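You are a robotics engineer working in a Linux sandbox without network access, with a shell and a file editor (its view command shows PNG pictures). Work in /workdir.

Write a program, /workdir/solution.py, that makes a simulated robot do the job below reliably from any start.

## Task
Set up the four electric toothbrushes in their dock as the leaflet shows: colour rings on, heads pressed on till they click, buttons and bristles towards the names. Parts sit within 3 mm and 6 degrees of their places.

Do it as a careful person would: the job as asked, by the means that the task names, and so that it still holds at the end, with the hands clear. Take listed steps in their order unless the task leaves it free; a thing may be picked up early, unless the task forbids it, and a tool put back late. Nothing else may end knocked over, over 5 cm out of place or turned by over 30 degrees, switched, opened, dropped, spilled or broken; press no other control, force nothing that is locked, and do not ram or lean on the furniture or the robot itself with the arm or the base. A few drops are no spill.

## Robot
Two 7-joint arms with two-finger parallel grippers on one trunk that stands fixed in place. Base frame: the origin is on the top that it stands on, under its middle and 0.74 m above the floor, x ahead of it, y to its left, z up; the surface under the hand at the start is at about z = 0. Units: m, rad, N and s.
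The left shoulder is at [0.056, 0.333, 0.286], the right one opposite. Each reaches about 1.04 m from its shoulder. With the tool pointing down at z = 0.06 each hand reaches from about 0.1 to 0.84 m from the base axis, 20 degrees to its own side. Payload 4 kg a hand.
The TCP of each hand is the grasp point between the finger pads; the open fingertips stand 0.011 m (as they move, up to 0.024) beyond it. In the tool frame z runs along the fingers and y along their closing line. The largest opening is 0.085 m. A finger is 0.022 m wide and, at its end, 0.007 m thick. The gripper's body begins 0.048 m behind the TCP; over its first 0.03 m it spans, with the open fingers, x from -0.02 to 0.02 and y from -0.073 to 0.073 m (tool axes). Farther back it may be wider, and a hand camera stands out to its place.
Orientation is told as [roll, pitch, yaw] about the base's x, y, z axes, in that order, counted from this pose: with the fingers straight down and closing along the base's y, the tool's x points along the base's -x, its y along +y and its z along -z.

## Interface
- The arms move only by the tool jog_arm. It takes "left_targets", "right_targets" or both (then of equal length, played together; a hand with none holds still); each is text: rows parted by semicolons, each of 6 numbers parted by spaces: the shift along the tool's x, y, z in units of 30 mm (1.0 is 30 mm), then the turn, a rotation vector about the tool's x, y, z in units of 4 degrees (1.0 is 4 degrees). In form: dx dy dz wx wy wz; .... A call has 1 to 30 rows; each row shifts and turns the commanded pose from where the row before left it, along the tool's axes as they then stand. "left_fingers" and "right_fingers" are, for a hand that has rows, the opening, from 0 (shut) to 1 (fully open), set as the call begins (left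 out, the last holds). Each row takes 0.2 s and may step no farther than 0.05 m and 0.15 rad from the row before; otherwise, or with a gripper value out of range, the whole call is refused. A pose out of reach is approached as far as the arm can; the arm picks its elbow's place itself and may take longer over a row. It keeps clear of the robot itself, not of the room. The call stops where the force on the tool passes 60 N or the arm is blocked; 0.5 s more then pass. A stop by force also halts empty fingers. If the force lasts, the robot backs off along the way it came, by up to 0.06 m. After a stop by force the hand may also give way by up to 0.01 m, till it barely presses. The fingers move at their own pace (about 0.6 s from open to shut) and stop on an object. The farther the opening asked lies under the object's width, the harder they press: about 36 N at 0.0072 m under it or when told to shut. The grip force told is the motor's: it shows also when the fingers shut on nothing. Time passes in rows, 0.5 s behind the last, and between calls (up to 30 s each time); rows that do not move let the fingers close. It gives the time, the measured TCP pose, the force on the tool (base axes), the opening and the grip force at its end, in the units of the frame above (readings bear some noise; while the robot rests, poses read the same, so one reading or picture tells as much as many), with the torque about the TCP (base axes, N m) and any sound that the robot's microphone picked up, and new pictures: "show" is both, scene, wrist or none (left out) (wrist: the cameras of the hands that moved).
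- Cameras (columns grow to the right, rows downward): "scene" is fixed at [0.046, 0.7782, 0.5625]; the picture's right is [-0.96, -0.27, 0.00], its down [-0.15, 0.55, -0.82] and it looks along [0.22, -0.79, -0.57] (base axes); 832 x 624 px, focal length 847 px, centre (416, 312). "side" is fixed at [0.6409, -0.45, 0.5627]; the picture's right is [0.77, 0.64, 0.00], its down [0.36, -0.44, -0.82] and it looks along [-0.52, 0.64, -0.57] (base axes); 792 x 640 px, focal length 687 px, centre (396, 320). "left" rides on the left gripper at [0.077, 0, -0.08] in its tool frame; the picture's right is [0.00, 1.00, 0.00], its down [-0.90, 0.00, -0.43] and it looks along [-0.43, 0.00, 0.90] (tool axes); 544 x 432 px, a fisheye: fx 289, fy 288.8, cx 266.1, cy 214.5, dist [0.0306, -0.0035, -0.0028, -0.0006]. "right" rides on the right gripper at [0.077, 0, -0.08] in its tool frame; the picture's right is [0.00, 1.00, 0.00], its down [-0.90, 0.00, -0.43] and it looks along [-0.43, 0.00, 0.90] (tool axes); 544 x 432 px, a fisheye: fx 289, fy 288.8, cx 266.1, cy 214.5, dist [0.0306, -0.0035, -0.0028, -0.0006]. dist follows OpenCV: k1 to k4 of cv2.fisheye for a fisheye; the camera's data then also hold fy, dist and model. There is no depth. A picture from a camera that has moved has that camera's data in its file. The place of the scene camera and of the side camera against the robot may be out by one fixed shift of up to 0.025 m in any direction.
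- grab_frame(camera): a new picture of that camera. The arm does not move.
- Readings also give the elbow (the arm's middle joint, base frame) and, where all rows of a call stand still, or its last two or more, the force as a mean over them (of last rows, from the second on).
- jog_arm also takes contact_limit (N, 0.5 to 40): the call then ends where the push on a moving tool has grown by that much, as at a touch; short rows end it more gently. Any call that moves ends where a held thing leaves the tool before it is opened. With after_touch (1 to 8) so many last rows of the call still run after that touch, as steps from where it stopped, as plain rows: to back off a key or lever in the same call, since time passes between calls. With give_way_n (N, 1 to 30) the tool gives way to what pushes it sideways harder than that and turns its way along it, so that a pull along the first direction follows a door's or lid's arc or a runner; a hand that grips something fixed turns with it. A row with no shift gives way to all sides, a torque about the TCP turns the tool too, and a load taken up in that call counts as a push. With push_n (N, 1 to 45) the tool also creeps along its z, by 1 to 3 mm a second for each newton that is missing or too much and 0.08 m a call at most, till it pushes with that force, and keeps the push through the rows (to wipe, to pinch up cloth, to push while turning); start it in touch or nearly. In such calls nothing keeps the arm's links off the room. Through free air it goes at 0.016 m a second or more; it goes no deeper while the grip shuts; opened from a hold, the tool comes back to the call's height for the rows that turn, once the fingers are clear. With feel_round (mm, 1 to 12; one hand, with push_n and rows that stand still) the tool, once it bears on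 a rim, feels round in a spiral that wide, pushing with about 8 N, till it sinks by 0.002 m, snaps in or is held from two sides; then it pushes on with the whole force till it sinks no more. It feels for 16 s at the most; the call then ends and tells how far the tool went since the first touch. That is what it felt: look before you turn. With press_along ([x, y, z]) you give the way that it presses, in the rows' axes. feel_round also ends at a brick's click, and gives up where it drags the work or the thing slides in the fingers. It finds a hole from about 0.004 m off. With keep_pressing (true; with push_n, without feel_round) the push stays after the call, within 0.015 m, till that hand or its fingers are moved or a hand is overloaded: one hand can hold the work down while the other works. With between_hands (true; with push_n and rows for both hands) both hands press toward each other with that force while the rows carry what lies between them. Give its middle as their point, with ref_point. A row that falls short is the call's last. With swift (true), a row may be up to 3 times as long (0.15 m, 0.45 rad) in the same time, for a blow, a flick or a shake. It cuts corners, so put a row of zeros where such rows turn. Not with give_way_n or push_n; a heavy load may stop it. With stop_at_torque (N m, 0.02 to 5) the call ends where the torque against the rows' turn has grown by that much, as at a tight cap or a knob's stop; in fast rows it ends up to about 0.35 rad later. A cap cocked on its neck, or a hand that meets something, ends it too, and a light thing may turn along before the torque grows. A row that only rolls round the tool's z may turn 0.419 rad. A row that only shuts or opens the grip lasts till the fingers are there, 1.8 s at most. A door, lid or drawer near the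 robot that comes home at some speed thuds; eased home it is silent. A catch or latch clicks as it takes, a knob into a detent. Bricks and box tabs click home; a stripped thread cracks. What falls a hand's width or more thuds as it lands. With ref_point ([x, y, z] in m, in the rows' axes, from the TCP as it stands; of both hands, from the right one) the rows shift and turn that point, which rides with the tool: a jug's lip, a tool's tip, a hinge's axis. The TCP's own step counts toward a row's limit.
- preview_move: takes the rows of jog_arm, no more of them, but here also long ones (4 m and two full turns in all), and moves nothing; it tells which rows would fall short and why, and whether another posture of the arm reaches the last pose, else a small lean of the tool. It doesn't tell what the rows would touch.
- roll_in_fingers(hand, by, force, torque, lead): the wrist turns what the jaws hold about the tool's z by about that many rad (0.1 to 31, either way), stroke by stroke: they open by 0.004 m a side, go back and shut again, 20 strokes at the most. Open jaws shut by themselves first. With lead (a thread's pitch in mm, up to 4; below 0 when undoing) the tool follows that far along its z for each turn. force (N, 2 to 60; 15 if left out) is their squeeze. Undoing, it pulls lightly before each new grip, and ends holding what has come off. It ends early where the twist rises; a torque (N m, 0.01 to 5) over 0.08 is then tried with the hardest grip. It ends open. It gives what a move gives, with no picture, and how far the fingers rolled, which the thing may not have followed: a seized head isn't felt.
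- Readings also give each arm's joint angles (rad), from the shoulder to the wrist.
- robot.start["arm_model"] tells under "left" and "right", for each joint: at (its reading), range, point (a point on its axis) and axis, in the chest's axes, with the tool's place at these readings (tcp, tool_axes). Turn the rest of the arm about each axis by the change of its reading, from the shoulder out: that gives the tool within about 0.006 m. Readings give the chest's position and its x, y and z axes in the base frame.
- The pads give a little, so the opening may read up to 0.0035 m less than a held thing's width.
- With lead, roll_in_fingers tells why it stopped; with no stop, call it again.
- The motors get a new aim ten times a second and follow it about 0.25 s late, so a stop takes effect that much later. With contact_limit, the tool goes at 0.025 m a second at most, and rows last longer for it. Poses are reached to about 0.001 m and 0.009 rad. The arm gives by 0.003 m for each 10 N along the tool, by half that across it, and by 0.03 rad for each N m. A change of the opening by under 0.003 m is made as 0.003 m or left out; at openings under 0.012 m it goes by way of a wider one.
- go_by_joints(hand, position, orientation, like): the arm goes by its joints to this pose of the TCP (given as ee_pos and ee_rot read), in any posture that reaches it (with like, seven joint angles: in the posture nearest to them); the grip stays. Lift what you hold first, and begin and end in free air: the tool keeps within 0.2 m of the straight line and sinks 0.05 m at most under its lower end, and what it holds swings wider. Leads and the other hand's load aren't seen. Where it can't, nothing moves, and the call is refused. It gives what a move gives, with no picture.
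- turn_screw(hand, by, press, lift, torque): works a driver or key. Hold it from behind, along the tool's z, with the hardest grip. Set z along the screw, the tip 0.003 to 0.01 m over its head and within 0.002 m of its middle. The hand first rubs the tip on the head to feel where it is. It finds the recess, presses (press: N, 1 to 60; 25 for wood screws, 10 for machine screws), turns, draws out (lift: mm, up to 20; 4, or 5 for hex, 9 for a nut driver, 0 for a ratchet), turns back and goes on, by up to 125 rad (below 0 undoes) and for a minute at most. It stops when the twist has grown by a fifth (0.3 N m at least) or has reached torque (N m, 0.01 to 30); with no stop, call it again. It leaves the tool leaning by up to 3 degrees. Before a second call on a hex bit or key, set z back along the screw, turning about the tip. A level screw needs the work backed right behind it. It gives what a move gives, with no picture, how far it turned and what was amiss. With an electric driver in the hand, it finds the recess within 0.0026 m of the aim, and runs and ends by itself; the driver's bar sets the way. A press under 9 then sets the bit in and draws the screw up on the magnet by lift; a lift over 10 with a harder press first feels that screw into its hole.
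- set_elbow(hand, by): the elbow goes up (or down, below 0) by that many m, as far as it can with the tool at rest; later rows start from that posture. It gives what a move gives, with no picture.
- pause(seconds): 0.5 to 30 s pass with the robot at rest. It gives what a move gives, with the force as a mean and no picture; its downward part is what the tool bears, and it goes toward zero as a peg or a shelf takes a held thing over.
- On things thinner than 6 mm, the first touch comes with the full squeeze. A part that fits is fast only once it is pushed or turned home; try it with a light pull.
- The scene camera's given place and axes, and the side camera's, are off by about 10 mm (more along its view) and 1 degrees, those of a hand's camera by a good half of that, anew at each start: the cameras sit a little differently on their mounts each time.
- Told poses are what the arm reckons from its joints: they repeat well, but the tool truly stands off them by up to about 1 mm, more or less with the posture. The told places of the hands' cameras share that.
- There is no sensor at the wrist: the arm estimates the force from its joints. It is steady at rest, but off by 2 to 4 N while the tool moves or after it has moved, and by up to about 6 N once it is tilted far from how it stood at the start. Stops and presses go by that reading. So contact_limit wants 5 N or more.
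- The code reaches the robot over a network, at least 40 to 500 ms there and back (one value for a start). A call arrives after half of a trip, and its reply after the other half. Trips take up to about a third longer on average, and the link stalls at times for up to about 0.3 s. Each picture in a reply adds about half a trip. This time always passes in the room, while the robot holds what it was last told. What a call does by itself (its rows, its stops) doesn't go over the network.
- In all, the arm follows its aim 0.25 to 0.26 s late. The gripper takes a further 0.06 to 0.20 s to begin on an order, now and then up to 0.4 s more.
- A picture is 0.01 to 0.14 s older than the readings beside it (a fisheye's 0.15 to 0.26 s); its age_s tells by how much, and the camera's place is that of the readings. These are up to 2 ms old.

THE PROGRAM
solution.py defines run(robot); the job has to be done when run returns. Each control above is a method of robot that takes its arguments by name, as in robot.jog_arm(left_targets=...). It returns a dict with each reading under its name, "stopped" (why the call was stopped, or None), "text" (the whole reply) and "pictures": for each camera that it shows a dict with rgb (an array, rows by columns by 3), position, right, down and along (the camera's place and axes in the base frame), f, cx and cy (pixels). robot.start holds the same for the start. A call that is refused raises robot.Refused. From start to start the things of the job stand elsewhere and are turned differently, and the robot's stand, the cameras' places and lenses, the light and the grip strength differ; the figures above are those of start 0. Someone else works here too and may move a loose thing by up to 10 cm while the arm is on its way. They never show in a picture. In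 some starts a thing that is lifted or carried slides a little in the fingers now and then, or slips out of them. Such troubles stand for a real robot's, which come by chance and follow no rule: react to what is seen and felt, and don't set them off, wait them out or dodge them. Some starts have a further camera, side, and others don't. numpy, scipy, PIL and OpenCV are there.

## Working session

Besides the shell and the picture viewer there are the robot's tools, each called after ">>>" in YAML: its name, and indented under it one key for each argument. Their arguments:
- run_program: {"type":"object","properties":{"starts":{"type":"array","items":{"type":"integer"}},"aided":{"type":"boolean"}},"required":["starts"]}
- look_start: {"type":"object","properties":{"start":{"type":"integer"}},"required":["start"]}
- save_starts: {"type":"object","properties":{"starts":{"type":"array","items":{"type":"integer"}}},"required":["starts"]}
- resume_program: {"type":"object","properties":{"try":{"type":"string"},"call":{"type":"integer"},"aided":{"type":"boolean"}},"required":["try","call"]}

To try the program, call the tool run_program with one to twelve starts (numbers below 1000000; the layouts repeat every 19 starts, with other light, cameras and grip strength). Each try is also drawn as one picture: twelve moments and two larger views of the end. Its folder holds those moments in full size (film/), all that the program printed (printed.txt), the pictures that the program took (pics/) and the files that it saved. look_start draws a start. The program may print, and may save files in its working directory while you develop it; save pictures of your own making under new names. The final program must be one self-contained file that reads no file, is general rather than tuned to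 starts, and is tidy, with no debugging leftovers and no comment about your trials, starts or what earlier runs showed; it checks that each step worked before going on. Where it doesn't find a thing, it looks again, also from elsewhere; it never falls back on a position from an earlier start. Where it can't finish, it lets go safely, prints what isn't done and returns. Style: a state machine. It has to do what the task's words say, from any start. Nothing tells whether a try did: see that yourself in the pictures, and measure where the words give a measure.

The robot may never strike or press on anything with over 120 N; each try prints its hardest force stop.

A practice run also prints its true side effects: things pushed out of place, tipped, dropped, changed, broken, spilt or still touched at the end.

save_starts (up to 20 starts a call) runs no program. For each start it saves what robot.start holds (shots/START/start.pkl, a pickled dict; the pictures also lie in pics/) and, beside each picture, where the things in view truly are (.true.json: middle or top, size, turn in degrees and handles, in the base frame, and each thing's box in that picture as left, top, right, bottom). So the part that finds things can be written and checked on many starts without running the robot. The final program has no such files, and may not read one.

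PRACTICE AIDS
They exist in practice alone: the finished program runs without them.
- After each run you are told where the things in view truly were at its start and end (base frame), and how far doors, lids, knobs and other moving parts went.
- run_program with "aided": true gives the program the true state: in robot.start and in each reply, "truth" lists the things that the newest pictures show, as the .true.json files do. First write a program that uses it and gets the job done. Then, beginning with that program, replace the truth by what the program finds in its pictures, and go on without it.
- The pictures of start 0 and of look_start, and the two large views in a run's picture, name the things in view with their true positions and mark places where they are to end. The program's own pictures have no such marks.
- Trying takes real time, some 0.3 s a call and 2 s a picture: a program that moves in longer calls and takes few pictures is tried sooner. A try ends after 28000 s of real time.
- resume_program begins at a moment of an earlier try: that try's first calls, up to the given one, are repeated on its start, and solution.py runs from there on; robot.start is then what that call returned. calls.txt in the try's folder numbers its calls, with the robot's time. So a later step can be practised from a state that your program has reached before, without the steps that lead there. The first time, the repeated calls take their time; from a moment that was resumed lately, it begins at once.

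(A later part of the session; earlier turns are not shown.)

```bash
cd /workdir; cat src/a_head.py src/b_kin.py
```

```text
"""Sets up four electric toothbrushes in their dock: handles, then colour rings, then heads.

Lengths are in metres, angles in radians, poses are (position, axes) in the base frame.
A part's z runs up its axis from its foot; its front (button, bristles, names) faces its -y.
"""
import copy
import math
from enum import Enum

import cv2
import numpy as np
from scipy import ndimage
from scipy.spatial.transform import Rotation

# ---------------------------------------------------------------- the product, as on the leaflet

BRUSHES = (("black", "red"), ("white", "purple"), ("pink", "yellow"), ("green", "blue"))

DOCK_HALF = (0.1275, 0.045)
DOCK_TOP, RIM_TOP = 0.020, 0.034
SOCKETS = np.array([[(k - 1.5) * 0.06, 0.008, DOCK_TOP] for k in range(4)])
DOTS = SOCKETS + [-0.014, -0.036, 0.0]
HOLDER_HALF = (0.085, 0.025)
HOLDER_TOP = 0.012
PEGS = np.array([[(k - 1.5) * 0.04, 0.0, HOLDER_TOP] for k in range(4)])
LEAFLET_HALF, LEAFLET_DEPTH, LEAFLET_TOP = 0.21, 0.155, 0.265

SHOULDER, NECK_TOP, SHAFT_TOP = 0.140, 0.148, 0.170
PANEL_FOOT, PANEL_TOP, PANEL_ANGLE = 0.029, 0.101, 0.663
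BUTTON, BUTTON_RADIUS = np.array([0.0, -0.0145, 0.088]), 0.0049
RING_HEIGHT, RING_OUTER, RING_INNER = 0.008, 0.0084, 0.0063
HEAD_LENGTH, DISC_AT, DISC_RADIUS = 0.077, 0.070, 0.007
HANDLE_PROFILE = ((0.0, 0.0135), (0.110, 0.0135), (0.126, 0.0125), (SHOULDER, 0.009))
HEAD_PROFILE = ((0.0, 0.007), (0.020, 0.0065), (0.050, 0.0036), (0.063, 0.0036))

# ---------------------------------------------------------------- geometry

UP = np.array([0.0, 0.0, 1.0])
FRONT = np.array([0.0, -1.0, 0.0])
WORKPLACE = np.array([0.3, 0.0, 0.0])
TOOL_DOWN = np.diag([-1.0, 1.0, -1.0])
RANDOM = np.random.default_rng(0)


def turn(vector):
    """Rotation matrices for rotation vectors."""
    vector = np.asarray(vector, float)
    return Rotation.from_rotvec(vector.reshape(-1, 3)).as_matrix().reshape(vector.shape[:-1] + (3, 3))


def turn_of(matrix):
    """Rotation vectors for rotation matrices."""
    return Rotation.from_matrix(matrix.reshape(-1, 3, 3)).as_rotvec().reshape(matrix.shape[:-1])


def about_y(angle):
    return turn(np.multiply.outer(angle, [0.0, 1.0, 0.0]))


def about_z(angle):
    return turn(np.multiply.outer(angle, UP))


def tool_axes(yaw, pitch):
    """The tool pointing down, its fingers swung ahead by pitch, then turned by yaw."""
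    return about_z(yaw) @ about_y(-np.asarray(pitch)) @ TOOL_DOWN


def apply(matrix, vector):
    return (matrix @ np.asarray(vector)[..., None])[..., 0]


def inverse(matrix):
    return np.swapaxes(matrix, -1, -2)


def compose(pose, local):
    """A pose that is given in another pose's frame."""
    return pose[0] + apply(pose[1], local[0]), pose[1] @ local[1]


def undo(pose):
    return -apply(inverse(pose[1]), pose[0]), inverse(pose[1])


def raised(pose, height):
    return pose[0] + height * UP, pose[1]


def length(vector):
    return np.linalg.norm(vector, axis=-1)


def unit(vector):
    return vector / (length(vector)[..., None] + 1e-12)


def wrap(angle):
    return (angle + math.pi) % (2 * math.pi) - math.pi


def yaw_of(axes):
    return math.atan2(axes[1, 0] - axes[0, 1], axes[0, 0] + axes[1, 1])


def frame_along(way):
    """Axes whose z points that way, and whose x is level."""
    level = unit(np.cross(UP, way) + [1e-7, 0, 0])
    return np.stack([level, np.cross(way, level), way], -1)


def grid(*ranges):
    """Every combination of the values, one per row."""
    return np.stack(np.meshgrid(*ranges, indexing="ij"), -1).reshape(-1, len(ranges))


def every(firsts, seconds):
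    """Every pair of one of the firsts and one of the seconds, as two arrays."""
    first, second = grid(np.arange(len(firsts)), np.arange(len(seconds))).T
    return np.asarray(firsts)[first], np.asarray(seconds)[second]


def circle(count):
    angle = np.arange(count) * 2 * math.pi / count
    return np.stack([np.cos(angle), np.sin(angle), np.zeros(count)], -1)


class Trouble(Exception):
    """A step that did not work out."""


class Refusal(Trouble):
    """A move that the robot would not make."""


# ---------------------------------------------------------------- kinematics and clearance

FINGERTIP, OPEN_TIP = 0.024, np.array([0.0, 0.0, 0.011])
OPEN = 0.085
JOINT_MARGIN = 0.28
CRUISE, LEAST_RISE = 0.21, 0.095
CAMERA_PLACE = np.array([0.077, 0.0, -0.08])
CAMERA_AXES = about_y(-0.4442) @ about_z(math.pi / 2)
HAND_BULK = np.array([[0, 0, 0, 0.03], [0, 0, -0.06, 0.07], [0.05, 0, -0.12, 0.055], [0, 0, -0.14, 0.05],
                      [0, 0, -0.22, 0.05]])


def hand_spheres(opening):
    """The gripper as spheres (x, y, z, radius) in the tool's frame, safety margins included."""
    half = opening / 2
    finger = [(x, half + 0.004, 0.020, 0.0055) for x in (-0.007, 0.007)]
    finger += [(x, half + 0.0075, z, 0.010) for x in (-0.004, 0.004) for z in (0.010, 0.0, -0.010)]
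    finger += [(x, half + y, -0.023, 0.013) for x in (-0.006, 0.006) for y in (0.010, 0.027)]
    finger += [(0.0, half + 0.029 + (0.033 - half) * s, -0.030 - 0.038 * s, 0.014) for s in (0.2, 0.6, 1.0)]
    finger += [(x, half / 2 + 0.010, -0.040, 0.014) for x in (-0.010, 0.010)]
    finger += [(0.0, 0.042, -0.080, 0.020), (0.0, 0.018, -0.067, 0.026), (0.066, 0.022, -0.148, 0.034)]
    body = [(0.0, 0.0, -z, 0.050) for z in (0.115, 0.15, 0.19, 0.23, 0.27)]
    body += [(-0.040, 0.0, -0.098, 0.034), (0.083, 0.0, -0.093, 0.029)]
    return np.array(finger + [(x, -y, z, r) for x, y, z, r in finger] + body)


def hand_boxes(opening):
    """What the hand's camera sees of the gripper, as boxes (middle, half size) in the tool's frame."""
    half = opening / 2
    tip = FINGERTIP - 0.057 + math.sqrt(0.057 ** 2 - (half - 0.005) ** 2)
    finger = [((0, half + 0.004, tip - 0.019), (0.0118, 0.0045, 0.0198)),
              ((0, half + 0.012, tip - 0.032), (0.0118, 0.005, 0.016)),
              ((0, half + 0.021, tip - 0.064), (0.019, 0.017, 0.027)),
              ((0, 0.035, -0.097), (0.021, 0.036, 0.04))]
    return [(np.array(middle) * (1, side, 1), size) for middle, size in finger for side in (1, -1)]


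def from_segment(points, start, end):
    along = end - start
    share = np.clip(((points - start) * along).sum(-1) / (along * along).sum(-1), 0, 1)
    return length(points - start - share[..., None] * along)


class Space:
    """Solid things: what an arm has to keep clear of, and what a camera cannot see through."""

    def __init__(self, *others):
        self.capsules = [capsule for other in others for capsule in other.capsules]
        self.boxes = [box for other in others for box in other.boxes]
        self.fields = [field for other in others for field in other.fields]

    def add_capsule(self, start, end, radius):
        self.capsules.append([*start, *end, radius])

    def add_box(self, middle, axes, half):
        self.boxes.append((np.asarray(middle), axes, np.asarray(half)))

    def distance(self, points):
        flat = points.reshape(-1, 3)
        parts = [self._distance(flat[i:i + 8000]) for i in range(0, len(flat), 8000)]
        return np.concatenate(parts + [[]]).reshape(points.shape[:-1])

    def _distance(self, points):
        table = np.array(self.capsules)
        start, along, radius = table[:, :3], table[:, 3:6] - table[:, :3], table[:, 6]
        way = unit(along)
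        ahead = points @ way.T - (start * way).sum(1)
        share = np.clip(ahead, 0, length(along))
        square = (points ** 2).sum(1)[:, None] - 2 * points @ start.T + (start ** 2).sum(1)
        nearest = (np.sqrt(np.abs(square - share * (2 * ahead - share))) - radius).min(1)
        for middle, axes, half in self.boxes:
            beyond = np.abs((points - middle) @ axes) - half
            nearest = np.minimum(nearest, length(np.maximum(beyond, 0)) + np.minimum(beyond.max(1), 0))
        for field in self.fields:
            nearest = np.minimum(nearest, field(points))
        return nearest

    def depth(self, eye, rays):
        """How far the eye sees along each ray."""
        depth = np.full(len(rays), np.inf)
        for *ends, radius in self.capsules:
            start, end = np.reshape(ends, (2, 3))
            way = unit(end - start)
            slant = rays @ way
            share = ((eye - start) @ way - slant * (rays @ (eye - start))) / (1.000001 - slant ** 2)
            nearest = start + np.clip(share, 0, length(end - start))[:, None] * way - eye
            ahead = (nearest * rays).sum(1)
            inside = radius ** 2 + ahead ** 2 - (nearest ** 2).sum(1)
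            depth = np.where((inside > 0) & (ahead > 0), np.minimum(depth, ahead - np.sqrt(np.abs(inside))), depth)
        for middle, axes, half in self.boxes:
            shares = (np.array([-half, half])[:, None] - (eye - middle) @ axes) / (rays @ axes + 1e-12)
            enters, leaves = shares.min(0).max(1), shares.max(0).min(1)
            depth = np.where((enters < leaves) & (leaves > 0), np.minimum(depth, enters), depth)
        return depth

    def hides(self, eye, points):
        return self.depth(eye, unit(points - eye)) < length(points - eye)

    def hand_room(self, position, axes, spheres):
        """Least clearance of the hand at each pose; the fingertips may come down to the table."""
        centres = position[..., None, :] + spheres[:, :3] @ inverse(axes)
        over_table = np.where(spheres[:, 2] > -0.015, 1.0, centres[..., 2])
        return (np.minimum(self.distance(centres), over_table) - spheres[:, 3]).min(-1)


class Chain:
    """The seven joints of one arm; every method takes many postures at once."""

    def __init__(self, start, side):
        model = start["arm_model"][side]
        origin, chest = np.array(start["chest position"]), np.array(start["chest axes"]).T
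        self.rest = np.array(model["at"])
        self.low, self.high = np.array(model["range"]).T
        self.points = np.array(model["point"]) @ chest.T + origin
        self.axes = unit(np.array(model["axis"]) @ chest.T)
        self.tcp = chest @ model["tcp"] + origin
        self.tool = turn(turn_of(chest @ np.array(model["tool_axes"]).T))
        self.cross = np.array([np.cross(np.eye(3), axis) for axis in self.axes])
        tip, self.straight_tool, points, axes = self.forward(np.zeros(7))
        self.signs = np.sign(axes[np.arange(7), [2, 1, 2, 1, 2, 1, 2]])
        self.foot = np.append(points[0, :2], 0.0)
        self.shoulder = self.foot + UP * points[1, 2]
        self.upper, self.fore, self.hand = np.diff([*points[[1, 3, 5], 2], tip[2]])

    def forward(self, joints):
        """The tool's position and axes, and the joints' points and axes."""
        change = np.asarray(joints) - self.rest
        rotation = np.broadcast_to(np.eye(3), change.shape[:-1] + (3, 3))
        shift = np.zeros(change.shape[:-1] + (3,))
        points, axes = [], []
        for i, cross in enumerate(self.cross):
            points.append(rotation @ self.points[i] + shift)
            axes.append(rotation @ self.axes[i])
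            angle = change[..., i, None, None]
            rotation = rotation @ (np.eye(3) + np.sin(angle) * cross + (1 - np.cos(angle)) * (cross @ cross))
            shift = points[-1] - rotation @ self.points[i]
        return rotation @ self.tcp + shift, rotation @ self.tool, np.stack(points, -2), np.stack(axes, -2)

    def follow(self, joints, position, axes, rounds=2):
        """The postures reached on going to nearby poses with the least joint motion, and the miss."""
        for _ in range(rounds):
            tip, tool, points, pins = self.forward(joints)
            twist = np.cross(inverse(tool), inverse(axes)).sum(-2) / 2
            miss = np.concatenate([position - tip, twist], -1)
            columns = np.concatenate([np.cross(pins, tip[..., None, :] - points), pins], -1)
            pull = np.linalg.solve(inverse(columns) @ columns + 1e-5 * np.eye(6), miss[..., None])
            joints = joints + np.clip((columns @ pull)[..., 0], -0.5, 0.5)
        return joints, length(miss)

    def slack(self, joints):
        """Distance from the ends of the joints' ranges, past the margin."""
        return np.minimum(joints - self.low, self.high - joints).min(-1) - JOINT_MARGIN

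    def postures(self, position, axes):
        """Elbow-up postures for poses, and for each the number of its pose."""
        swivels = np.radians([-75, -50, -25, 0, 25, 50, 75])
        index, swivel, flip_shoulder, flip_wrist = grid(np.arange(len(position)), swivels, [1, -1], [1, -1]).T
        index = index.astype(int)
        reach = position[index] - self.hand * axes[index, :, 2] - self.shoulder
        span, way = length(reach), unit(reach)
        cosine = np.clip((span ** 2 + self.upper ** 2 - self.fore ** 2) / (2 * span * self.upper), -1, 1)
        aside = unit(np.cross(UP, way))
        bulge = np.cos(swivel)[:, None] * np.cross(way, aside) + np.sin(swivel)[:, None] * aside
        upper = cosine[:, None] * way + np.sqrt(1 - cosine ** 2)[:, None] * bulge
        hinge = np.cross(bulge, way)
        bend = np.arccos(np.clip((unit(reach - self.upper * upper) * upper).sum(-1), -1, 1))
        frame = np.stack([np.cross(hinge, upper), hinge, upper], -1)
        wrist = inverse(frame @ about_y(bend)) @ axes[index] @ self.straight_tool.T
        joints = np.column_stack([self._angles(frame, flip_shoulder), bend, self._angles(wrist, flip_wrist)])
        joints *= self.signs
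        keep = self.slack(joints) > -0.03
        joints, miss = self.follow(joints[keep], position[index[keep]], axes[index[keep]], 3)
        good = (miss < 1e-3) & (self.slack(joints) > 0)
        return joints[good], index[keep][good]

    @staticmethod
    def _angles(matrix, flip):
        """The turns about z, y and z that make up the matrices."""
        return np.column_stack([np.arctan2(flip * matrix[:, 1, 2], flip * matrix[:, 0, 2]),
                                flip * np.arccos(np.clip(matrix[:, 2, 2], -1, 1)),
                                np.arctan2(flip * matrix[:, 2, 1], -flip * matrix[:, 2, 0])])

    def links(self, joints):
        """The arm in one posture as capsules (start, end, radius)."""
        tip, tool, points, pins = self.forward(joints)
        return [(self.foot, self.shoulder, 0.048),
                (self.shoulder - 0.012 * pins[1], self.shoulder + 0.012 * pins[1], 0.048),
                (points[1], points[3], 0.047), (points[3], points[5], 0.055),
                (points[5], tip - 0.1 * tool[:, 2], 0.05),
                (tip - 0.14 * tool[:, 2] + 0.02 * tool[:, 0], tip - 0.05 * tool[:, 2], 0.085)]

    def arm_room(self, joints, space, spheres=HAND_BULK):
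        """Least clearance of the links from the space, and of the hand from its own arm."""
        tip, tool, points, _ = self.forward(joints)
        shoulder, elbow, wrist = (points[..., i, None, :] for i in (1, 3, 5))
        centres = np.concatenate([shoulder + (elbow - shoulder) * np.linspace(0.3, 1, 5)[:, None],
                                  elbow + (wrist - elbow) * np.linspace(0.25, 1, 4)[:, None]], -2)
        radii = np.array([0.075, 0.075, 0.075, 0.075, 0.09, 0.07, 0.065, 0.065, 0.08])
        outside = (np.minimum(space.distance(centres), centres[..., 2] - 0.02) - radii).min(-1)
        hand = tip[..., None, :] + spheres[:, :3] @ inverse(tool)
        own = np.minimum(from_segment(hand, self.foot, self.shoulder), from_segment(hand, shoulder, elbow))
        return np.minimum(outside, (own - spheres[:, 3] - 0.065).min(-1))

    def room(self, joints, space, spheres):
        """Least clearance of the arm and of the spheres that its hand carries."""
        tip, tool, _, _ = self.forward(joints)
        arm = self.arm_room(joints, space, np.concatenate([HAND_BULK, spheres]))
        return np.minimum(arm, space.hand_room(tip, tool, spheres))

    def stations(self, position, axes, rise, space, spheres):
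        """For each pose, the cost of working there and the best posture at the top of the way down to it.

        The hand comes straight down by rise. Poses that cannot be served cost infinitely much.
        """
        rise = np.broadcast_to(rise, len(position))
        costs, tops = np.full(len(position), np.inf), np.zeros((len(position), 7))
        shares = np.linspace(0, 1, int(rise.max() / 0.012) + 1)
        room = space.hand_room(position, axes, spheres)
        open_ = np.flatnonzero(room > 0)
        column = position[open_] + (shares[:, None] * rise[open_])[..., None] * UP
        room[open_] = space.hand_room(column, axes[open_], spheres).min(0)
        open_ = np.flatnonzero(room > 0)
        if not len(open_):
            return costs, tops
        joints, index = self.postures(position[open_], axes[open_])
        index = open_[index]
        slack, arm = np.full(len(index), np.inf), np.full(len(index), np.inf)
        for share in np.linspace(0, 1, math.ceil(rise.max() / 0.06) + 1):
            joints, miss = self.follow(joints, position[index] + np.outer(share * rise[index], UP), axes[index])
            slack = np.minimum(slack, self.slack(joints))
            arm = np.minimum(arm, self.arm_room(joints, space))
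            keep = (slack > 0) & (arm > 0) & (miss < 0.02)
            joints, index, slack, arm = joints[keep], index[keep], slack[keep], arm[keep]
        elbow = self.forward(joints)[2][:, 3, 2]
        cost = (2.5 * np.exp(-room[index] / 0.006) + 1.5 * np.exp(-arm / 0.025) + np.exp(-slack / 0.15)
                + 2.0 * np.maximum(0.6 - elbow, 0) + 0.25 * (np.abs(joints[:, 2]) + np.abs(joints[:, 4])))
        for i in np.argsort(-cost):
            costs[index[i]], tops[index[i]] = cost[i], joints[i]
        return costs, tops

    def route(self, start, goal, space, spheres):
        """Postures from start to goal that are joined by clear straight lines in joint space."""
        need = min(0.008, self.room(np.array([start, goal]), space, spheres).min() - 0.003)

        def clear(a, b):
            line = np.linspace(a, b, int(np.abs(b - a).max() / 0.05) + 2)
            return all(self.room(part, space, spheres).min() > need for part in (line[::5], line))

        if clear(start, goal):
            return [start, goal]
        vias = start + RANDOM.uniform(-0.2, 1.2, (3000, 1)).clip(0, 1) * (goal - start)
        vias += RANDOM.normal(size=vias.shape) * RANDOM.uniform(0.05, 0.8, (len(vias), 1))
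        vias = np.concatenate([vias] + [self._raised(end) for end in (start, goal)])
        vias = vias[self.slack(vias) > -0.15]
        vias = vias[self.room(vias, space, spheres) > 0.015]
        trees = [[start]], [[goal]]
        for via in vias[np.argsort(length(vias - start) + length(vias - goal))][:900]:
            ways = []
            for tree in trees:
                stems = tree[:1] + sorted(tree[1:], key=lambda stem: length(stem[-1] - via))[:2]
                ways.append(next((stem + [via] for stem in stems if clear(stem[-1], via)), None))
                tree += ways[-1:] * bool(ways[-1])
            if all(ways):
                return ways[0] + ways[1][-2::-1]
        raise Trouble("no clear way for the arm")

    def _raised(self, joints):
        """Postures with the tool straight above where it is in the given one."""
        tip, tool, _, _ = self.forward(joints)
        found = [joints]
        for height in (0.04, 0.08, 0.12, 0.16):
            found.append(self.follow(found[-1], tip + height * UP, tool)[0])
        return np.array(found[1:])
```

```bash
cd /workdir; cat src/c_hand.py src/d_view.py
```

```text
# ---------------------------------------------------------------- motion

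class Hand:
    """One arm with its gripper and camera."""

    def __init__(self, robot, side):
        self.robot, self.side = robot, side
        self.chain = Chain(robot.start, side)
        self.inward = -1 if side == "left" else 1
        self.rest = np.array([0.3 * self.inward, -0.4, 0, 0.4, 0, 1.6, 0]) * self.chain.signs
        self.resting = False
        self.mount = np.zeros(3), np.eye(3)
        self.table_tint = np.array([0.31, -0.29, 4.6])
        self.offsets = []
        self.note(robot.start)
        self.aim = self.pose

    def note(self, reply):
        """Takes in the readings of a reply; poses are told in the frame that the camera's place is told in."""
        read = {key[len(self.side) + 1:]: value for key, value in reply.items() if key.startswith(self.side + "_")}
        self.joints = np.array(read["joint angles"])
        self.opening = read["width"]
        self.force = np.array(read.get("mean force", read["force"]))
        self.clicked = any(line.startswith("heard") and ("snap" in line or "click" in line)
                           for line in reply.get("text", "").splitlines())
        position = np.array(read["ee_pos"])
        axes = Rotation.from_euler("xyz", read["ee_rot"]).as_matrix() @ TOOL_DOWN
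        picture = reply.get("pictures", {}).get(self.side)
        if picture is not None:
            self.view = View(picture, self)
            seen_position, seen_axes = self.view.tool
            self.offsets.append([*(seen_position - position), *turn_of(seen_axes @ axes.T)])
        offset = np.median(self.offsets[-9:], 0) if self.offsets else np.zeros(6)
        self.pose = position + offset[:3], turn(offset[3:]) @ axes

    def _rows(self, pose, step):
        start, start_axes = self.aim
        shift, spin = pose[0] - start, turn_of(start_axes.T @ pose[1])
        count = max(1, math.ceil(length(shift) / step), math.ceil(length(spin) / min(0.14, 6 * step)))
        return [[*shift @ start_axes @ turn(spin * i / count) / count / 0.03, *np.degrees(spin / count) / 4]
                for i in range(count)]

    def _targets(self, rows):
        return {self.side + "_targets": "; ".join(" ".join(f"{value:.5f}" for value in row) for row in rows)}

    def _call(self, control, **arguments):
        """Tells whether the call ended at a touch that it was to stop at; any other stop is trouble."""
        try:
            reply = control(**arguments)
        except self.robot.Refused as refusal:
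            raise Refusal(f"a move was refused: {refusal}") from None
        self.note(reply)
        stopped = reply["stopped"]
        if stopped:
            self.aim = self.pose
            if not ("contact_limit" in arguments and "asked" in stopped):
                raise Trouble(stopped)
        return bool(stopped)

    def can_reach(self, pose):
        return "fall short" not in self.robot.preview_move(**self._targets(self._rows(pose, 0.045)))["text"]

    def glide(self, pose, step=0.035, touch=None, look=False):
        """Goes straight to a pose. With touch, ends at that force and tells whether it did."""
        rows = self._rows(pose, step) + [[0] * 6] * (3 if look else 0)
        for i in range(0, len(rows), 30):
            options = {"contact_limit": touch} if touch else {}
            if look and i + 30 >= len(rows):
                options["show"] = "wrist"
            if self._call(self.robot.jog_arm, **self._targets(rows[i:i + 30]), **options):
                return True
        astray = length(self.pose[0] - pose[0]) > 0.002 or length(turn_of(self.pose[1].T @ pose[1])) > 0.02
        self.aim = self.pose if astray else pose
        return False

    def wait(self):
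        self._call(self.robot.jog_arm, **self._targets([[0] * 6] * 3))

    def look(self):
        self._call(self.robot.jog_arm, **self._targets([[0] * 6] * 2), show="wrist")

    def fingers(self, opening):
        self._call(self.robot.jog_arm, **self._targets([[0] * 6]), **{self.side + "_fingers": opening / OPEN})

    def open_wide(self):
        if self.opening < OPEN - 0.001:
            self.fingers(OPEN)

    def push_home(self, floor, force):
        """Pushes straight down in small steps, up to that force or down to that height; tells whether it clicked."""
        start, unloaded = self.pose[0], self.force[2]
        clicked = self.clicked
        while not clicked and self.force[2] - unloaded < force and self.pose[0][2] > floor:
            drift = (self.pose[0] - start) * (1, 1, 0)
            goal = self.aim[0] - 0.6 * drift - 0.002 * UP, self.aim[1]
            self._call(self.robot.jog_arm, **self._targets(self._rows(goal, 0.001) + [[0] * 6] * 2))
            self.aim, clicked = goal, self.clicked
        eased = raised(self.aim, 0.0003 * max(self.force[2] - unloaded, 0))
        self._call(self.robot.jog_arm, **self._targets(self._rows(eased, 0.004)))
        self.aim = eased
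        return clicked

    def travel(self, goal, space, spheres):
        """Goes to a posture by a clear way that keeps as high over the table as its ends allow."""
        tips, tools, _, _ = self.chain.forward(np.array([self.joints, goal]))
        lowest = (tips[:, 2:] + tools[:, 2] @ spheres[:, :3].T - spheres[:, 3]).min()
        space = Space(space)
        space.add_box(np.zeros(3), np.eye(3), (2, 2, min(lowest - 0.015, CRUISE - 0.025)))
        stops = self.chain.route(self.joints, goal, space, spheres)
        self.resting = False
        for start, end in zip(stops, stops[1:]):
            self._swing(start, end)
        if length(self.pose[0] - tips[1]) > 0.02:
            raise Trouble("the arm did not get where it was sent")
        self.resting = goal is self.rest

    def _swing(self, start, end):
        """Goes along a line in joint space, in legs along which the tool goes nearly straight.

        A long leg that the robot refuses is halved; a short one is done as a glide.
        """
        tips, tools, _, _ = self.chain.forward(np.linspace(start, end, 13))
        sags = min(tips[0, 2], tips[-1, 2]) - tips[:, 2].min() > 0.02
        if length(tips - np.linspace(tips[0], tips[-1], 13)).max() < 0.1 and not sags:
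            angles = Rotation.from_matrix(tools[-1] @ TOOL_DOWN).as_euler("xyz")
            try:
                self._call(self.robot.go_by_joints, hand=self.side, position=tips[-1].tolist(),
                           orientation=angles.tolist(), like=end.tolist())
                self.aim = self.pose
                return
            except Refusal:
                if np.abs(end - start).max() < 0.7:
                    self.glide((tips[-1], tools[-1]))
                    return
        self._swing(start, (start + end) / 2)
        self._swing((start + end) / 2, end)


# ---------------------------------------------------------------- pictures

# Each colour as its hue, the leeway in hue (both in degrees), and its ranges of saturation and lightness.
COLOURS = {
    "table": (-38, 15, 0.19, 0.65, -1.4, 1.0),
    "wood": (-72, 24, 0.11, 0.45, 0.25, 9),
    "white": (0, 999, -1, 0.19, 0.10, 9),
    "black": (0, 999, -1, 0.24, -9, -0.1),
    "pink": (20, 18, 0.16, 9, -0.6, 9),
    "green": (-138, 28, 0.22, 9, -1.0, 9),
    "red": (-10, 14, 0.48, 9, -1.4, 0.7),
    "purple": (50, 20, 0.24, 9, -1.0, 0.9),
    "yellow": (-77, 17, 0.36, 9, -0.9, 1.0),
    "blue": (120, 26, 0.16, 9, -1.0, 0.75),
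    "bristle": (158, 22, 0.17, 9, -0.9, 9),
}
# Weights under which the change in tint from a handle's body to its grey panel sums to more than 1.
PANEL_STEPS = {"black": (0, 0, 2.4), "white": (0, 0, -5.9), "pink": (-7.8, -2.9, 0), "green": (5.3, 4.8, 0)}
TABLE_TINT = np.array([0.27, -0.21, 0.0])


def ramp(value, width):
    return np.clip(0.5 + value / width, 0, 1)


def likeness(tints, colour):
    """How well each tint matches the colour, from 0 to 1."""
    hue, leeway, palest, fullest, darkest, lightest = COLOURS[colour]
    red, blue, light = np.moveaxis(tints, -1, 0)
    saturation = np.hypot(red, blue)
    off = np.abs(np.degrees(wrap(np.arctan2(blue, red) - math.radians(hue))))
    return (ramp(leeway - off, 8) * ramp(saturation - palest, 0.08) * ramp(fullest - saturation, 0.08)
            * ramp(light - darkest, 0.3) * ramp(lightest - light, 0.3))


class View:
    """One picture of a hand's camera, with the place that it was taken from."""

    def __init__(self, picture, hand):
        self.hand = hand
        self.rgb = np.asarray(picture["rgb"])
        self.opening = hand.opening
        self.focal = np.array([picture["f"], picture.get("fy", picture["f"])])
        self.centre = np.array([picture["cx"], picture["cy"]])
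        self.bend = np.append(np.asarray(picture["dist"], float)[::-1], 1.0)
        axes = turn(turn_of(np.array([picture["right"], picture["down"], picture["along"]]).T @ CAMERA_AXES.T))
        self.tool = picture["position"] - axes @ CAMERA_PLACE, axes
        self.size = np.array(self.rgb.shape[1::-1])
        self.light = cv2.GaussianBlur((self.rgb / np.float32(255)) ** 2.2, (0, 0), 0.7)
        self.gripper = Space()
        for middle, half in hand_boxes(hand.opening):
            self.gripper.add_box(self.tool[0] + axes @ middle, axes, half)
        self.lattice = grid(np.arange(0.0, self.size[1], 4), np.arange(0.0, self.size[0], 4))[:, ::-1]
        self.screens = self.depth = self.tones = None

    @property
    def place(self):
        shift, spin = self.hand.mount
        return self.tool[0] + self.tool[1] @ (OPEN_TIP + shift + spin @ (CAMERA_PLACE - OPEN_TIP))

    @property
    def axes(self):
        return self.tool[1] @ self.hand.mount[1] @ CAMERA_AXES

    def project(self, points):
        local = (points - self.place) @ self.axes
        aside = length(local[..., :2]) + 1e-12
        angle = np.minimum(np.arctan2(aside, local[..., 2]), 1.6)
        return self.centre + self.focal * local[..., :2] * (angle * np.polyval(self.bend, angle ** 2) / aside)[..., None]

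    def rays(self, pixels):
        flat = (pixels - self.centre) / self.focal
        angle = bent = length(flat) + 1e-12
        for _ in range(5):
            angle = bent / np.polyval(self.bend, angle ** 2)
        local = np.concatenate([flat * (np.sin(angle) / bent)[..., None], np.cos(angle)[..., None]], -1)
        return local @ self.axes.T

    def shows(self, pixels, margin):
        within = (pixels > margin).all(-1) & (pixels < self.size - 1 - margin).all(-1)
        return within & (length((pixels - self.centre) / self.focal) < 1.08)

    def on_level(self, pixels, height):
        """Where the pixels' rays meet the level plane at that height."""
        rays = self.rays(pixels)
        return self.place + rays * ((height - self.place[2]) / np.minimum(rays[..., 2:], -0.02))

    @staticmethod
    def sample(image, pixels):
        """The image's values at the pixels, zero outside of it."""
        flat = pixels.reshape(-1, 2).astype(np.float32)
        padded = np.concatenate([flat, np.zeros((1024 - len(flat) % 1024, 2), np.float32)]).reshape(-1, 1024, 2)
        values = cv2.remap(image, padded, None, cv2.INTER_LINEAR).reshape((-1,) + image.shape[2:])
        return values[:len(flat)].reshape(pixels.shape[:-1] + image.shape[2:])

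    def screen(self, space):
        """Notes what stands in the camera's way, besides its own gripper."""
        depth = Space(space, self.gripper).depth(self.place, self.rays(self.lattice))
        depth = np.where(self.shows(self.lattice, -1), np.minimum(depth, 3.0), 0).astype(np.float32)
        self.depth = cv2.erode(depth.reshape(math.ceil(self.size[1] / 4), -1), np.ones((3, 3)))
        self.screens = space
        if self.tones is None:
            self.tones = self._tones()

    def past(self, space):
        """The same picture, with more things in the camera's way."""
        view = copy.copy(self)
        view.screen(Space(self.screens, space))
        return view

    def _tones(self):
        """Red and blue against green, and lightness, with the table as the reference for the light's cast and strength.

        Highlights are bleached, and have less of the cast.
        """
        logs = np.log(cv2.GaussianBlur(self.rgb.astype(np.float32), (0, 0), 0.7) + 8)
        tint = np.dstack([logs[..., 0] - logs[..., 1], logs[..., 2] - logs[..., 1], logs.mean(-1)])
        spots = self.on_level(self.lattice, 0.0)
        values = tint[::4, ::4].reshape(-1, 3)[self.sees(spots) & (length(spots - WORKPLACE) < 0.45)]
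        brown = values[(values[:, 0] > 0.17) & (values[:, 1] < -0.1) & (np.abs(values[:, :2].sum(1)) < 0.22)]
        if len(brown) > 300:
            self.hand.table_tint = np.median(brown, 0)
        unbleached = np.where([True, True, False], np.clip(2 * (5.55 - tint[..., 2:]), 0, 1), 1)
        return (tint - unbleached * (self.hand.table_tint - TABLE_TINT)).astype(np.float32)

    def sees(self, points):
        return self.sample(self.depth, self.project(points) / 4) > length(points - self.place)

    def tints(self, points):
        return self.sample(self.tones, self.project(points))
```

```bash
cd /workdir; cat src/e_fit.py src/f_find.py
```

```text
# ---------------------------------------------------------------- fitting shapes to edges
#
# An outline is a table with one row per edge point, in the thing's own frame: the point, the direction
# across the edge as seen from the eye, and the shade (1: darker outside, -1: brighter outside, 0: either).

def crease(eye, points, along, outward, shade):
    """The outline of an edge that is fixed on the thing."""
    across = unit(np.cross(along, points - eye))
    across *= np.sign((across * outward).sum(-1))[:, None]
    return np.column_stack([points, across, np.full(len(points), shade)])


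def rim(eye, middle, radius, shade=0, count=32, facing=UP):
    """The edge round a cylinder's end, as far as the cylinder itself does not hide it."""
    spokes = circle(count) @ frame_along(facing).T
    points = middle + radius * spokes
    seen = (((eye - points) * spokes).sum(-1) > 0) | ((eye - middle) @ facing > 0)
    return crease(eye, points, np.cross(facing, spokes), spokes, shade)[seen]


def line(eye, start, end, outward, shade=0, count=20):
    return crease(eye, np.linspace(start, end, count), np.subtract(end, start), outward, shade)


def flanks(eye, profile, heights, shade=0):
    """The silhouette of a turned body whose profile is given as rows of height and radius."""
    levels, radii = np.transpose(profile)
    radius = np.interp(heights, levels, radii)
    slope = (np.interp(heights + 0.001, levels, radii) - np.interp(heights - 0.001, levels, radii)) / 0.002
    cosine = (radius + slope * (eye[2] - heights)) / max(length(eye[:2]), 1e-6)
    seen = np.abs(cosine) < 0.97
    angle = math.atan2(eye[1], eye[0]) + np.outer([1, -1], np.arccos(cosine[seen])).ravel()
    radius, slope, heights = (np.tile(values[seen], 2) for values in (radius, slope, heights))
    across = unit(np.column_stack([np.cos(angle), np.sin(angle), -slope]))
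    return np.column_stack([radius * np.cos(angle), radius * np.sin(angle), heights, across, np.full(len(angle), shade)])


class Edges:
    """The edges that one picture shows near a thing's outline."""

    def __init__(self, view, outline, pose, reach, cover):
        position, axes = pose
        table = outline((view.place - position) @ axes)
        points, across = position + table[:, :3] @ axes.T, table[:, 3:6] @ axes.T
        pixels = view.project(points)
        seen = view.shows(pixels, 4)
        if outline is not finger_outline:
            seen &= ~view.gripper.hides(view.place, points + 0.001 * across)
        if cover:
            seen &= ~cover.hides(view.place, points)
        points, across, pixels, shade = points[seen], across[seen], pixels[seen], table[seen, 6]
        normal = (view.project(points + 1e-4 * across) - pixels) / 1e-4
        self.view, self.points, self.pixels, self.normal = view, points, pixels, unit(normal)
        self.gain = across * length(normal)[:, None]
        self.offset, self.strength = self._search(shade, reach)
        self.found = self.strength > 0.45

    def _search(self, shade, reach):
        steps = np.arange(-reach - 1, reach + 1.01, 0.25)
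        colours = self.view.sample(self.view.light, self.pixels[:, None] + self.normal[:, None] * steps[:, None])
        fall = colours[:, :-4] - colours[:, 4:]
        strength = np.where(shade[:, None] == 0, length(fall), shade[:, None] * fall.sum(-1) / math.sqrt(3))
        left, middle, right, steps = strength[:, :-2], strength[:, 1:-1], strength[:, 2:], steps[3:-3]
        peaks = np.where((middle >= left) & (middle > right), middle, 0) * 7 / (colours[:, 3:-3].mean(-1) + 0.004) ** 0.75
        best = (np.sqrt(np.abs(peaks)) * np.sign(peaks) * np.exp(-0.5 * (steps / reach) ** 2)).argmax(1)
        left, middle, right, peak = (values[np.arange(len(best)), best] for values in (left, middle, right, peaks))
        return steps[best] + 0.125 * (left - right) / np.minimum(left - 2 * middle + right, -1e-6), peak

    def pose_columns(self, pivot, frame):
        """How the outline moves in the picture as the thing shifts and turns along the frame's axes."""
        return np.column_stack([self.gain @ frame, np.cross(self.points - pivot, self.gain) @ frame])


def solve(columns, offsets, spread, gone, scale):
    """The robust least squares step, under a prior of that spread from which the estimate has gone so far."""
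    step = np.zeros(len(spread))
    for width in (4 * scale, 2 * scale, scale, scale, scale):
        weight = 1 / (1 + ((offsets - columns @ step) / width) ** 2) ** 2
        information = columns.T @ (columns * weight[:, None]) + np.diag(spread ** -2.0)
        step = np.linalg.solve(information, columns.T @ (weight * offsets) - gone / spread ** 2)
    return step, information


class Fit:
    """A thing's pose, refined on the edges in some pictures.

    spread tells how far the first guess may be off: shifts and turns along the frame's axes, about the pivot.
    """

    def __init__(self, outline, pose, views, spread, reach=4.0, cover=None, frame=np.eye(3), pivot=None):
        position, axes = pose
        pivot = position if pivot is None else pivot
        gone = np.zeros(6)
        self.pose = pose
        for reach in np.geomspace(reach, 1.5, 5):
            edges = [Edges(view, outline, self.pose, reach, cover) for view in views]
            found = np.concatenate([e.found for e in edges])
            columns = np.concatenate([e.pose_columns(pivot + frame @ gone[:3], frame) for e in edges])
            offsets = np.concatenate([e.offset for e in edges])
            step, information = solve(columns[found], offsets[found], np.array(spread), gone, 0.4 * reach)
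            gone += step
            spin = turn(frame @ gone[3:])
            self.pose = pivot + frame @ gone[:3] + spin @ (position - pivot), spin @ axes
        self.agrees = found & (np.abs(offsets - columns @ step) < 0.8)
        self.count = int(self.agrees.sum())
        self.strength = np.sqrt(np.concatenate([e.strength for e in edges])[self.agrees]).sum()
        self.shown = len(found)
        self.support = self.count / max(self.shown, 1)
        self.doubt = np.sqrt(np.diag(np.linalg.inv(information)))
        self.edges, self.change = edges, gone


def sight_fingers(views):
    """Finds how a camera is shifted on its hand, from where its pictures show the open fingertips."""
    view = copy.copy(views[0])
    view.light = np.median([each.light for each in views], 0)
    tips, axes = compose(view.tool, (OPEN_TIP, np.eye(3)))
    guesses = grid(*[np.linspace(-0.018, 0.018, 7)] * 3)
    fits = [Fit(finger_outline, (view.tool[0] + axes @ guess, axes), [view], (0.008,) * 3 + (0.012,) * 3, 9, None,
                axes, tips + axes @ guess) for guess in guesses]
    best = np.argmax([fit.strength for fit in fits])
    view.hand.mount = view.hand.mount[0] - guesses[best] - fits[best].change[:3], view.hand.mount[1]


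def calibrate(views, outline, pose, reach):
    """Finds how the cameras are turned about the fingertips, and the pose of a thing that they show on the table."""
    hands = list({view.hand.side: view.hand for view in views}.values())
    spread = np.array([0.02, 0.02, 0.0005, 0.001, 0.001, 0.1] + [0.012] * 3 * len(hands))
    for reach in np.geomspace(reach, 1.5, 7):
        columns, offsets = [], []
        for view in views:
            edges = Edges(view, outline, pose, reach, None)
            mount = -edges.pose_columns(*compose(view.tool, (OPEN_TIP, np.eye(3))))[:, 3:]
            block = [edges.pose_columns(pose[0], np.eye(3))] + [mount * (hand is view.hand) for hand in hands]
            columns.append(np.hstack(block)[edges.found])
            offsets.append(edges.offset[edges.found])
        gone = np.concatenate([[0, 0, pose[0][2], *turn_of(pose[1] @ about_z(-yaw_of(pose[1])))[:2], 0]]
                              + [turn_of(hand.mount[1]) for hand in hands])
        step, _ = solve(np.concatenate(columns) / 3, np.concatenate(offsets) / 3, spread, gone, 0.4 * reach / 3)
        pose = pose[0] + step[:3], turn(step[3:6]) @ pose[1]
        for hand, change in zip(hands, step[6:].reshape(-1, 3)):
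            hand.mount = hand.mount[0], turn(change) @ hand.mount[1]
    return pose


def finger_outline(eye):
    """The end and the far side of each open finger's pad."""
    corners = [np.array([-0.0114, side * 0.043, 0.0105]) for side in (1, -1)]
    return np.concatenate([line(eye, corner + (0.004, 0, 0), corner + (0.017, 0, 0), UP, -1, 10) for corner in corners]
                          + [line(eye, corner - 0.005 * UP, corner - 0.02 * UP, (-1, 0, 0), -1, 10) for corner in corners])


def dock_outline(eye):
    parts = [rim(eye, dot, 0.0047, count=12) for dot in DOTS]
    for top in SOCKETS + UP * (RIM_TOP - DOCK_TOP):
        parts += [rim(eye, top, 0.0186, 1), rim(eye, top, 0.0142, -1)]
    return np.concatenate(parts)


def slab_outline(eye, half, corner, height, shade=1):
    """The silhouette of a flat block with rounded corners."""
    spokes = np.concatenate([circle(24), np.repeat(circle(4), 14, 0)]).round(9)
    slide = np.where(spokes == 0, np.append(np.zeros(24), np.tile(np.linspace(-1, 1, 14), 4))[:, None], np.sign(spokes))
    points = slide * [half[0] - corner, half[1] - corner, 0] + corner * spokes
    points[:, 2] = np.where(((eye - points) * spokes).sum(-1) > 0, 0.3 * height, 0.9 * height)
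    return crease(eye, points, np.cross(UP, spokes), spokes, shade)


def dock_body_outline(eye):
    return slab_outline(eye, DOCK_HALF, 0.027, DOCK_TOP)


def handle_outline(eye):
    return np.concatenate([flanks(eye, HANDLE_PROFILE, np.arange(0.006, 0.137, 0.004)),
                           flanks(eye, ((0, 0.002), (1, 0.002)), np.linspace(0.155, 0.167, 6)),
                           rim(eye, UP * 0.001, 0.0133, facing=-UP),
                           rim(eye, UP * SHOULDER, 0.009, count=24),
                           rim(eye, UP * NECK_TOP, 0.0046, count=12)])


def panel_outline(eye):
    """The edges of the grey panel and the button on a handle's front."""
    spokes = apply(about_z(np.linspace(-PANEL_ANGLE, PANEL_ANGLE, 8)), FRONT)
    around = np.cross(UP, spokes)
    heights = np.linspace(PANEL_FOOT + 0.004, PANEL_TOP - 0.004, 14)
    edges = [crease(eye, 0.0136 * spokes[i] + np.outer(heights, UP), UP, around[i], 0) for i in (0, -1)]
    edges += [crease(eye, 0.0136 * spokes[1:-1] + UP * z, around[1:-1], UP, 0) for z in (PANEL_FOOT, PANEL_TOP)]
    table = np.concatenate(edges + [rim(eye, BUTTON, BUTTON_RADIUS, count=10, facing=FRONT)])
    sight = eye - table[:, :3]
    ahead = (unit(table[:, :2]) * sight[:, :2]).sum(1)
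    return table[(ahead > 0.2 * length(sight)) & (ahead > np.sqrt(0.7 * length(sight)) * length(sight[:, :2]))]


def ring_outline(eye):
    """A ring's silhouette and the edge of its hole; from near by, the edges that its bright top has as well."""
    spokes = circle(28)
    near = spokes @ eye > RING_OUTER

    def edge(radius, height, where, shade=0):
        return crease(eye, radius * spokes + height * UP, np.cross(UP, spokes), spokes, shade)[where]

    edges = [edge(RING_OUTER, RING_HEIGHT, ~near), edge(RING_INNER, RING_HEIGHT, near), edge(RING_OUTER, 0, near),
             edge(RING_INNER, RING_HEIGHT, ~near, -1),
             flanks(eye, ((0, RING_OUTER), (1, RING_OUTER)), np.linspace(0.002, 0.006, 3))]
    if length(eye) < 0.16:
        through = length(RING_INNER * spokes[:, :2] + eye[:2] * RING_HEIGHT / eye[2]) < RING_INNER - 0.001
        edges += [edge(RING_OUTER, RING_HEIGHT, spokes @ eye > 0.6 * length(eye[:2]), 1), edge(RING_INNER, 0, through)]
    return np.concatenate(edges)


def head_outline(eye):
    disc = UP * DISC_AT
    return np.concatenate([flanks(eye, HEAD_PROFILE, np.arange(0.002, 0.056, 0.003)),
                           rim(eye, UP * 0.0005, 0.007, facing=-UP),
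                           rim(eye, disc - 0.003 * FRONT, 0.0062, count=20, facing=-FRONT),
                           rim(eye, disc + 0.0035 * FRONT, DISC_RADIUS, count=20, facing=FRONT),
                           rim(eye, disc + 0.011 * FRONT, 0.006, count=20, facing=FRONT)])


def holder_outline(eye):
    return slab_outline(eye, HOLDER_HALF, 0.018, HOLDER_TOP)


def leaflet_outline(eye):
    """The leaflet's frame lies in the middle of its lower edge."""
    slope = np.array([0, LEAFLET_DEPTH, LEAFLET_TOP])
    corner = np.array([LEAFLET_HALF, 0, 0.002])
    sides = [line(eye, corner * (side, 1, 1), corner * (side, 1, 1) + 0.5 * slope, (side, 0, 0), 1) for side in (1, -1)]
    return np.concatenate(sides + [line(eye, corner * (-1, 1, 1), corner, FRONT, 1, count=40)])


# ---------------------------------------------------------------- finding things

CELL = 0.005
CELLS = grid(np.arange(-60, 200) * CELL, np.arange(-200, 200) * CELL, [0.0]).reshape(260, 400, 3)
FLAT = (0.01, 0.01, 0.0003, 0.002, 0.002, 0.1)


def cell_of(points):
    """The row and column of the cell under each point."""
    index = np.rint((points[..., :2] - CELLS[0, 0, :2]) / CELL).astype(int)
    return tuple(np.moveaxis(np.clip(index, 0, np.array(CELLS.shape[:2]) - 1), -1, 0))


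def top_view(views, colour, height):
    """For each cell, the share of the pictures that show that colour there, and how many show it at all."""
    points = CELLS + height * UP
    total, count = np.zeros((2,) + CELLS.shape[:2], np.float32)
    for view in views:
        seen = view.sees(points)
        total[seen] += likeness(view.tints(points[seen]), colour)
        count += seen
    return (total + 0.02) / (count + 0.1), count


def match(zones, span, count):
    """The poses on the table at which each zone (image, x from, x to, y from, y to) lies best on its image."""
    half = int(max(max(map(abs, bounds)) for _, *bounds in zones) * 1.2 / CELL) + 2
    offsets = grid(*[np.arange(-half, half + 1) * CELL] * 2, [0.0]).reshape(2 * half + 1, -1, 3)
    best, yaws = np.zeros((2,) + CELLS.shape[:2])
    for yaw in np.arange(0, span, math.radians(5)):
        x, y, _ = np.moveaxis(offsets @ about_z(yaw), -1, 0)
        score = 1.0
        for image, left, right, near, far in zones:
            kernel = ((x >= left) & (x <= right) & (y >= near) & (y <= far)).astype(np.float32)
            score = score * cv2.filter2D(image, -1, kernel / kernel.sum(), borderType=cv2.BORDER_CONSTANT)
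        yaws[score > best] = yaw
        best = np.maximum(best, score)
    poses, least = [], max(0.01, 0.2 * best.max())
    while len(poses) < count and best.max() > least:
        cell = np.unravel_index(best.argmax(), best.shape)
        poses.append((CELLS[cell], about_z(yaws[cell])))
        best[length(CELLS - CELLS[cell]) < 0.06] = 0
    return poses


def best_fit(outline, poses, views, reach, cover, least):
    """The pose of a thing on the table that the edges bear out best, if they do so well enough."""
    fits = [Fit(outline, pose, views, FLAT, reach, cover) for pose in poses]
    fits = [fit for fit in fits if fit.support > least and fit.count > 30]
    return max(fits, key=lambda fit: fit.support).pose if fits else None


def find_slabs(views, colour, half, height):
    """Where there may be a flat block of that colour with table round it; poses are known but for a half turn."""
    inside, table = top_view(views, colour, height)[0], top_view(views, "table", height)[0]
    around = (0.25 + 0.75 * table) * (1 - 0.6 * inside)
    x, y = half
    return match([(inside, 0.012 - x, 0, 0.007 - y, y - 0.007), (inside, 0, x - 0.012, 0.007 - y, y - 0.007),
                  (around, -x, x, y + 0.006, y + 0.02), (around, -x, x, -y - 0.02, -y - 0.006),
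                  (around, x + 0.005, x + 0.02, -y, y), (around, -x - 0.02, -x - 0.005, -y, y)], math.pi, 4)


def find_dock(views, cover, calibrating=False):
    for pose in find_slabs(views, "white", DOCK_HALF, DOCK_TOP):
        if calibrating:
            pose = calibrate(views, dock_body_outline, pose, 14)
        else:
            pose = Fit(dock_body_outline, pose, views, FLAT, 10, cover).pose
        pose = best_fit(dock_outline, [pose, (pose[0], pose[1] @ about_z(math.pi))], views, 3, cover, 0.4)
        if pose:
            return calibrate(views, dock_outline, pose, 3) if calibrating else pose
    return None


def find_holder(views, cover):
    return best_fit(holder_outline, find_slabs(views, "wood", HOLDER_HALF, HOLDER_TOP), views, 6, cover, 0.35)


def find_leaflet(views, cover):
    paper, table = top_view(views, "white", 0.0)[0], 0.1 + 0.9 * top_view(views, "table", 0.0)[0]
    x = LEAFLET_HALF
    zones = [(paper, 0.01 - x, -x / 2, 0.006, 0.06), (paper, x / 2, x - 0.01, 0.006, 0.06),
             (table, -x, 0, -0.02, -0.005), (table, 0, x, -0.02, -0.005),
             (table, x + 0.01, x + 0.04, -0.02, 0.02), (table, -x - 0.04, -x - 0.01, -0.02, 0.02)]
    return best_fit(leaflet_outline, match(zones, 2 * math.pi, 1), views, 12, cover, 0.3)


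def find_wall(table, leaflet):
    """The table's straight edge behind the leaflet: the way towards it, and its distance from the origin."""
    ways = apply(about_z(np.radians(np.arange(-30.0, 31))), leaflet[1][:, 1])
    reach = CELLS[table][::3] @ ways.T
    far = np.percentile(reach, 99.8, axis=0)
    best = (reach > far - 0.04).sum(0).argmax()
    return ways[best], far[best]


def disc(radius):
    return cv2.getStructuringElement(cv2.MORPH_ELLIPSE, (2 * round(radius / CELL) + 1,) * 2)


def largest_patch(mask):
    labels, _ = ndimage.label(cv2.morphologyEx(mask.astype(np.uint8), cv2.MORPH_OPEN, disc(0.01)))
    return labels == 1 + np.bincount(labels.ravel(), minlength=2)[1:].argmax()


def hull_of(mask):
    corners = cv2.convexHull(cv2.findNonZero(mask.astype(np.uint8)))
    return cv2.fillConvexPoly(np.zeros(mask.shape, np.uint8), corners, 1) > 0
```

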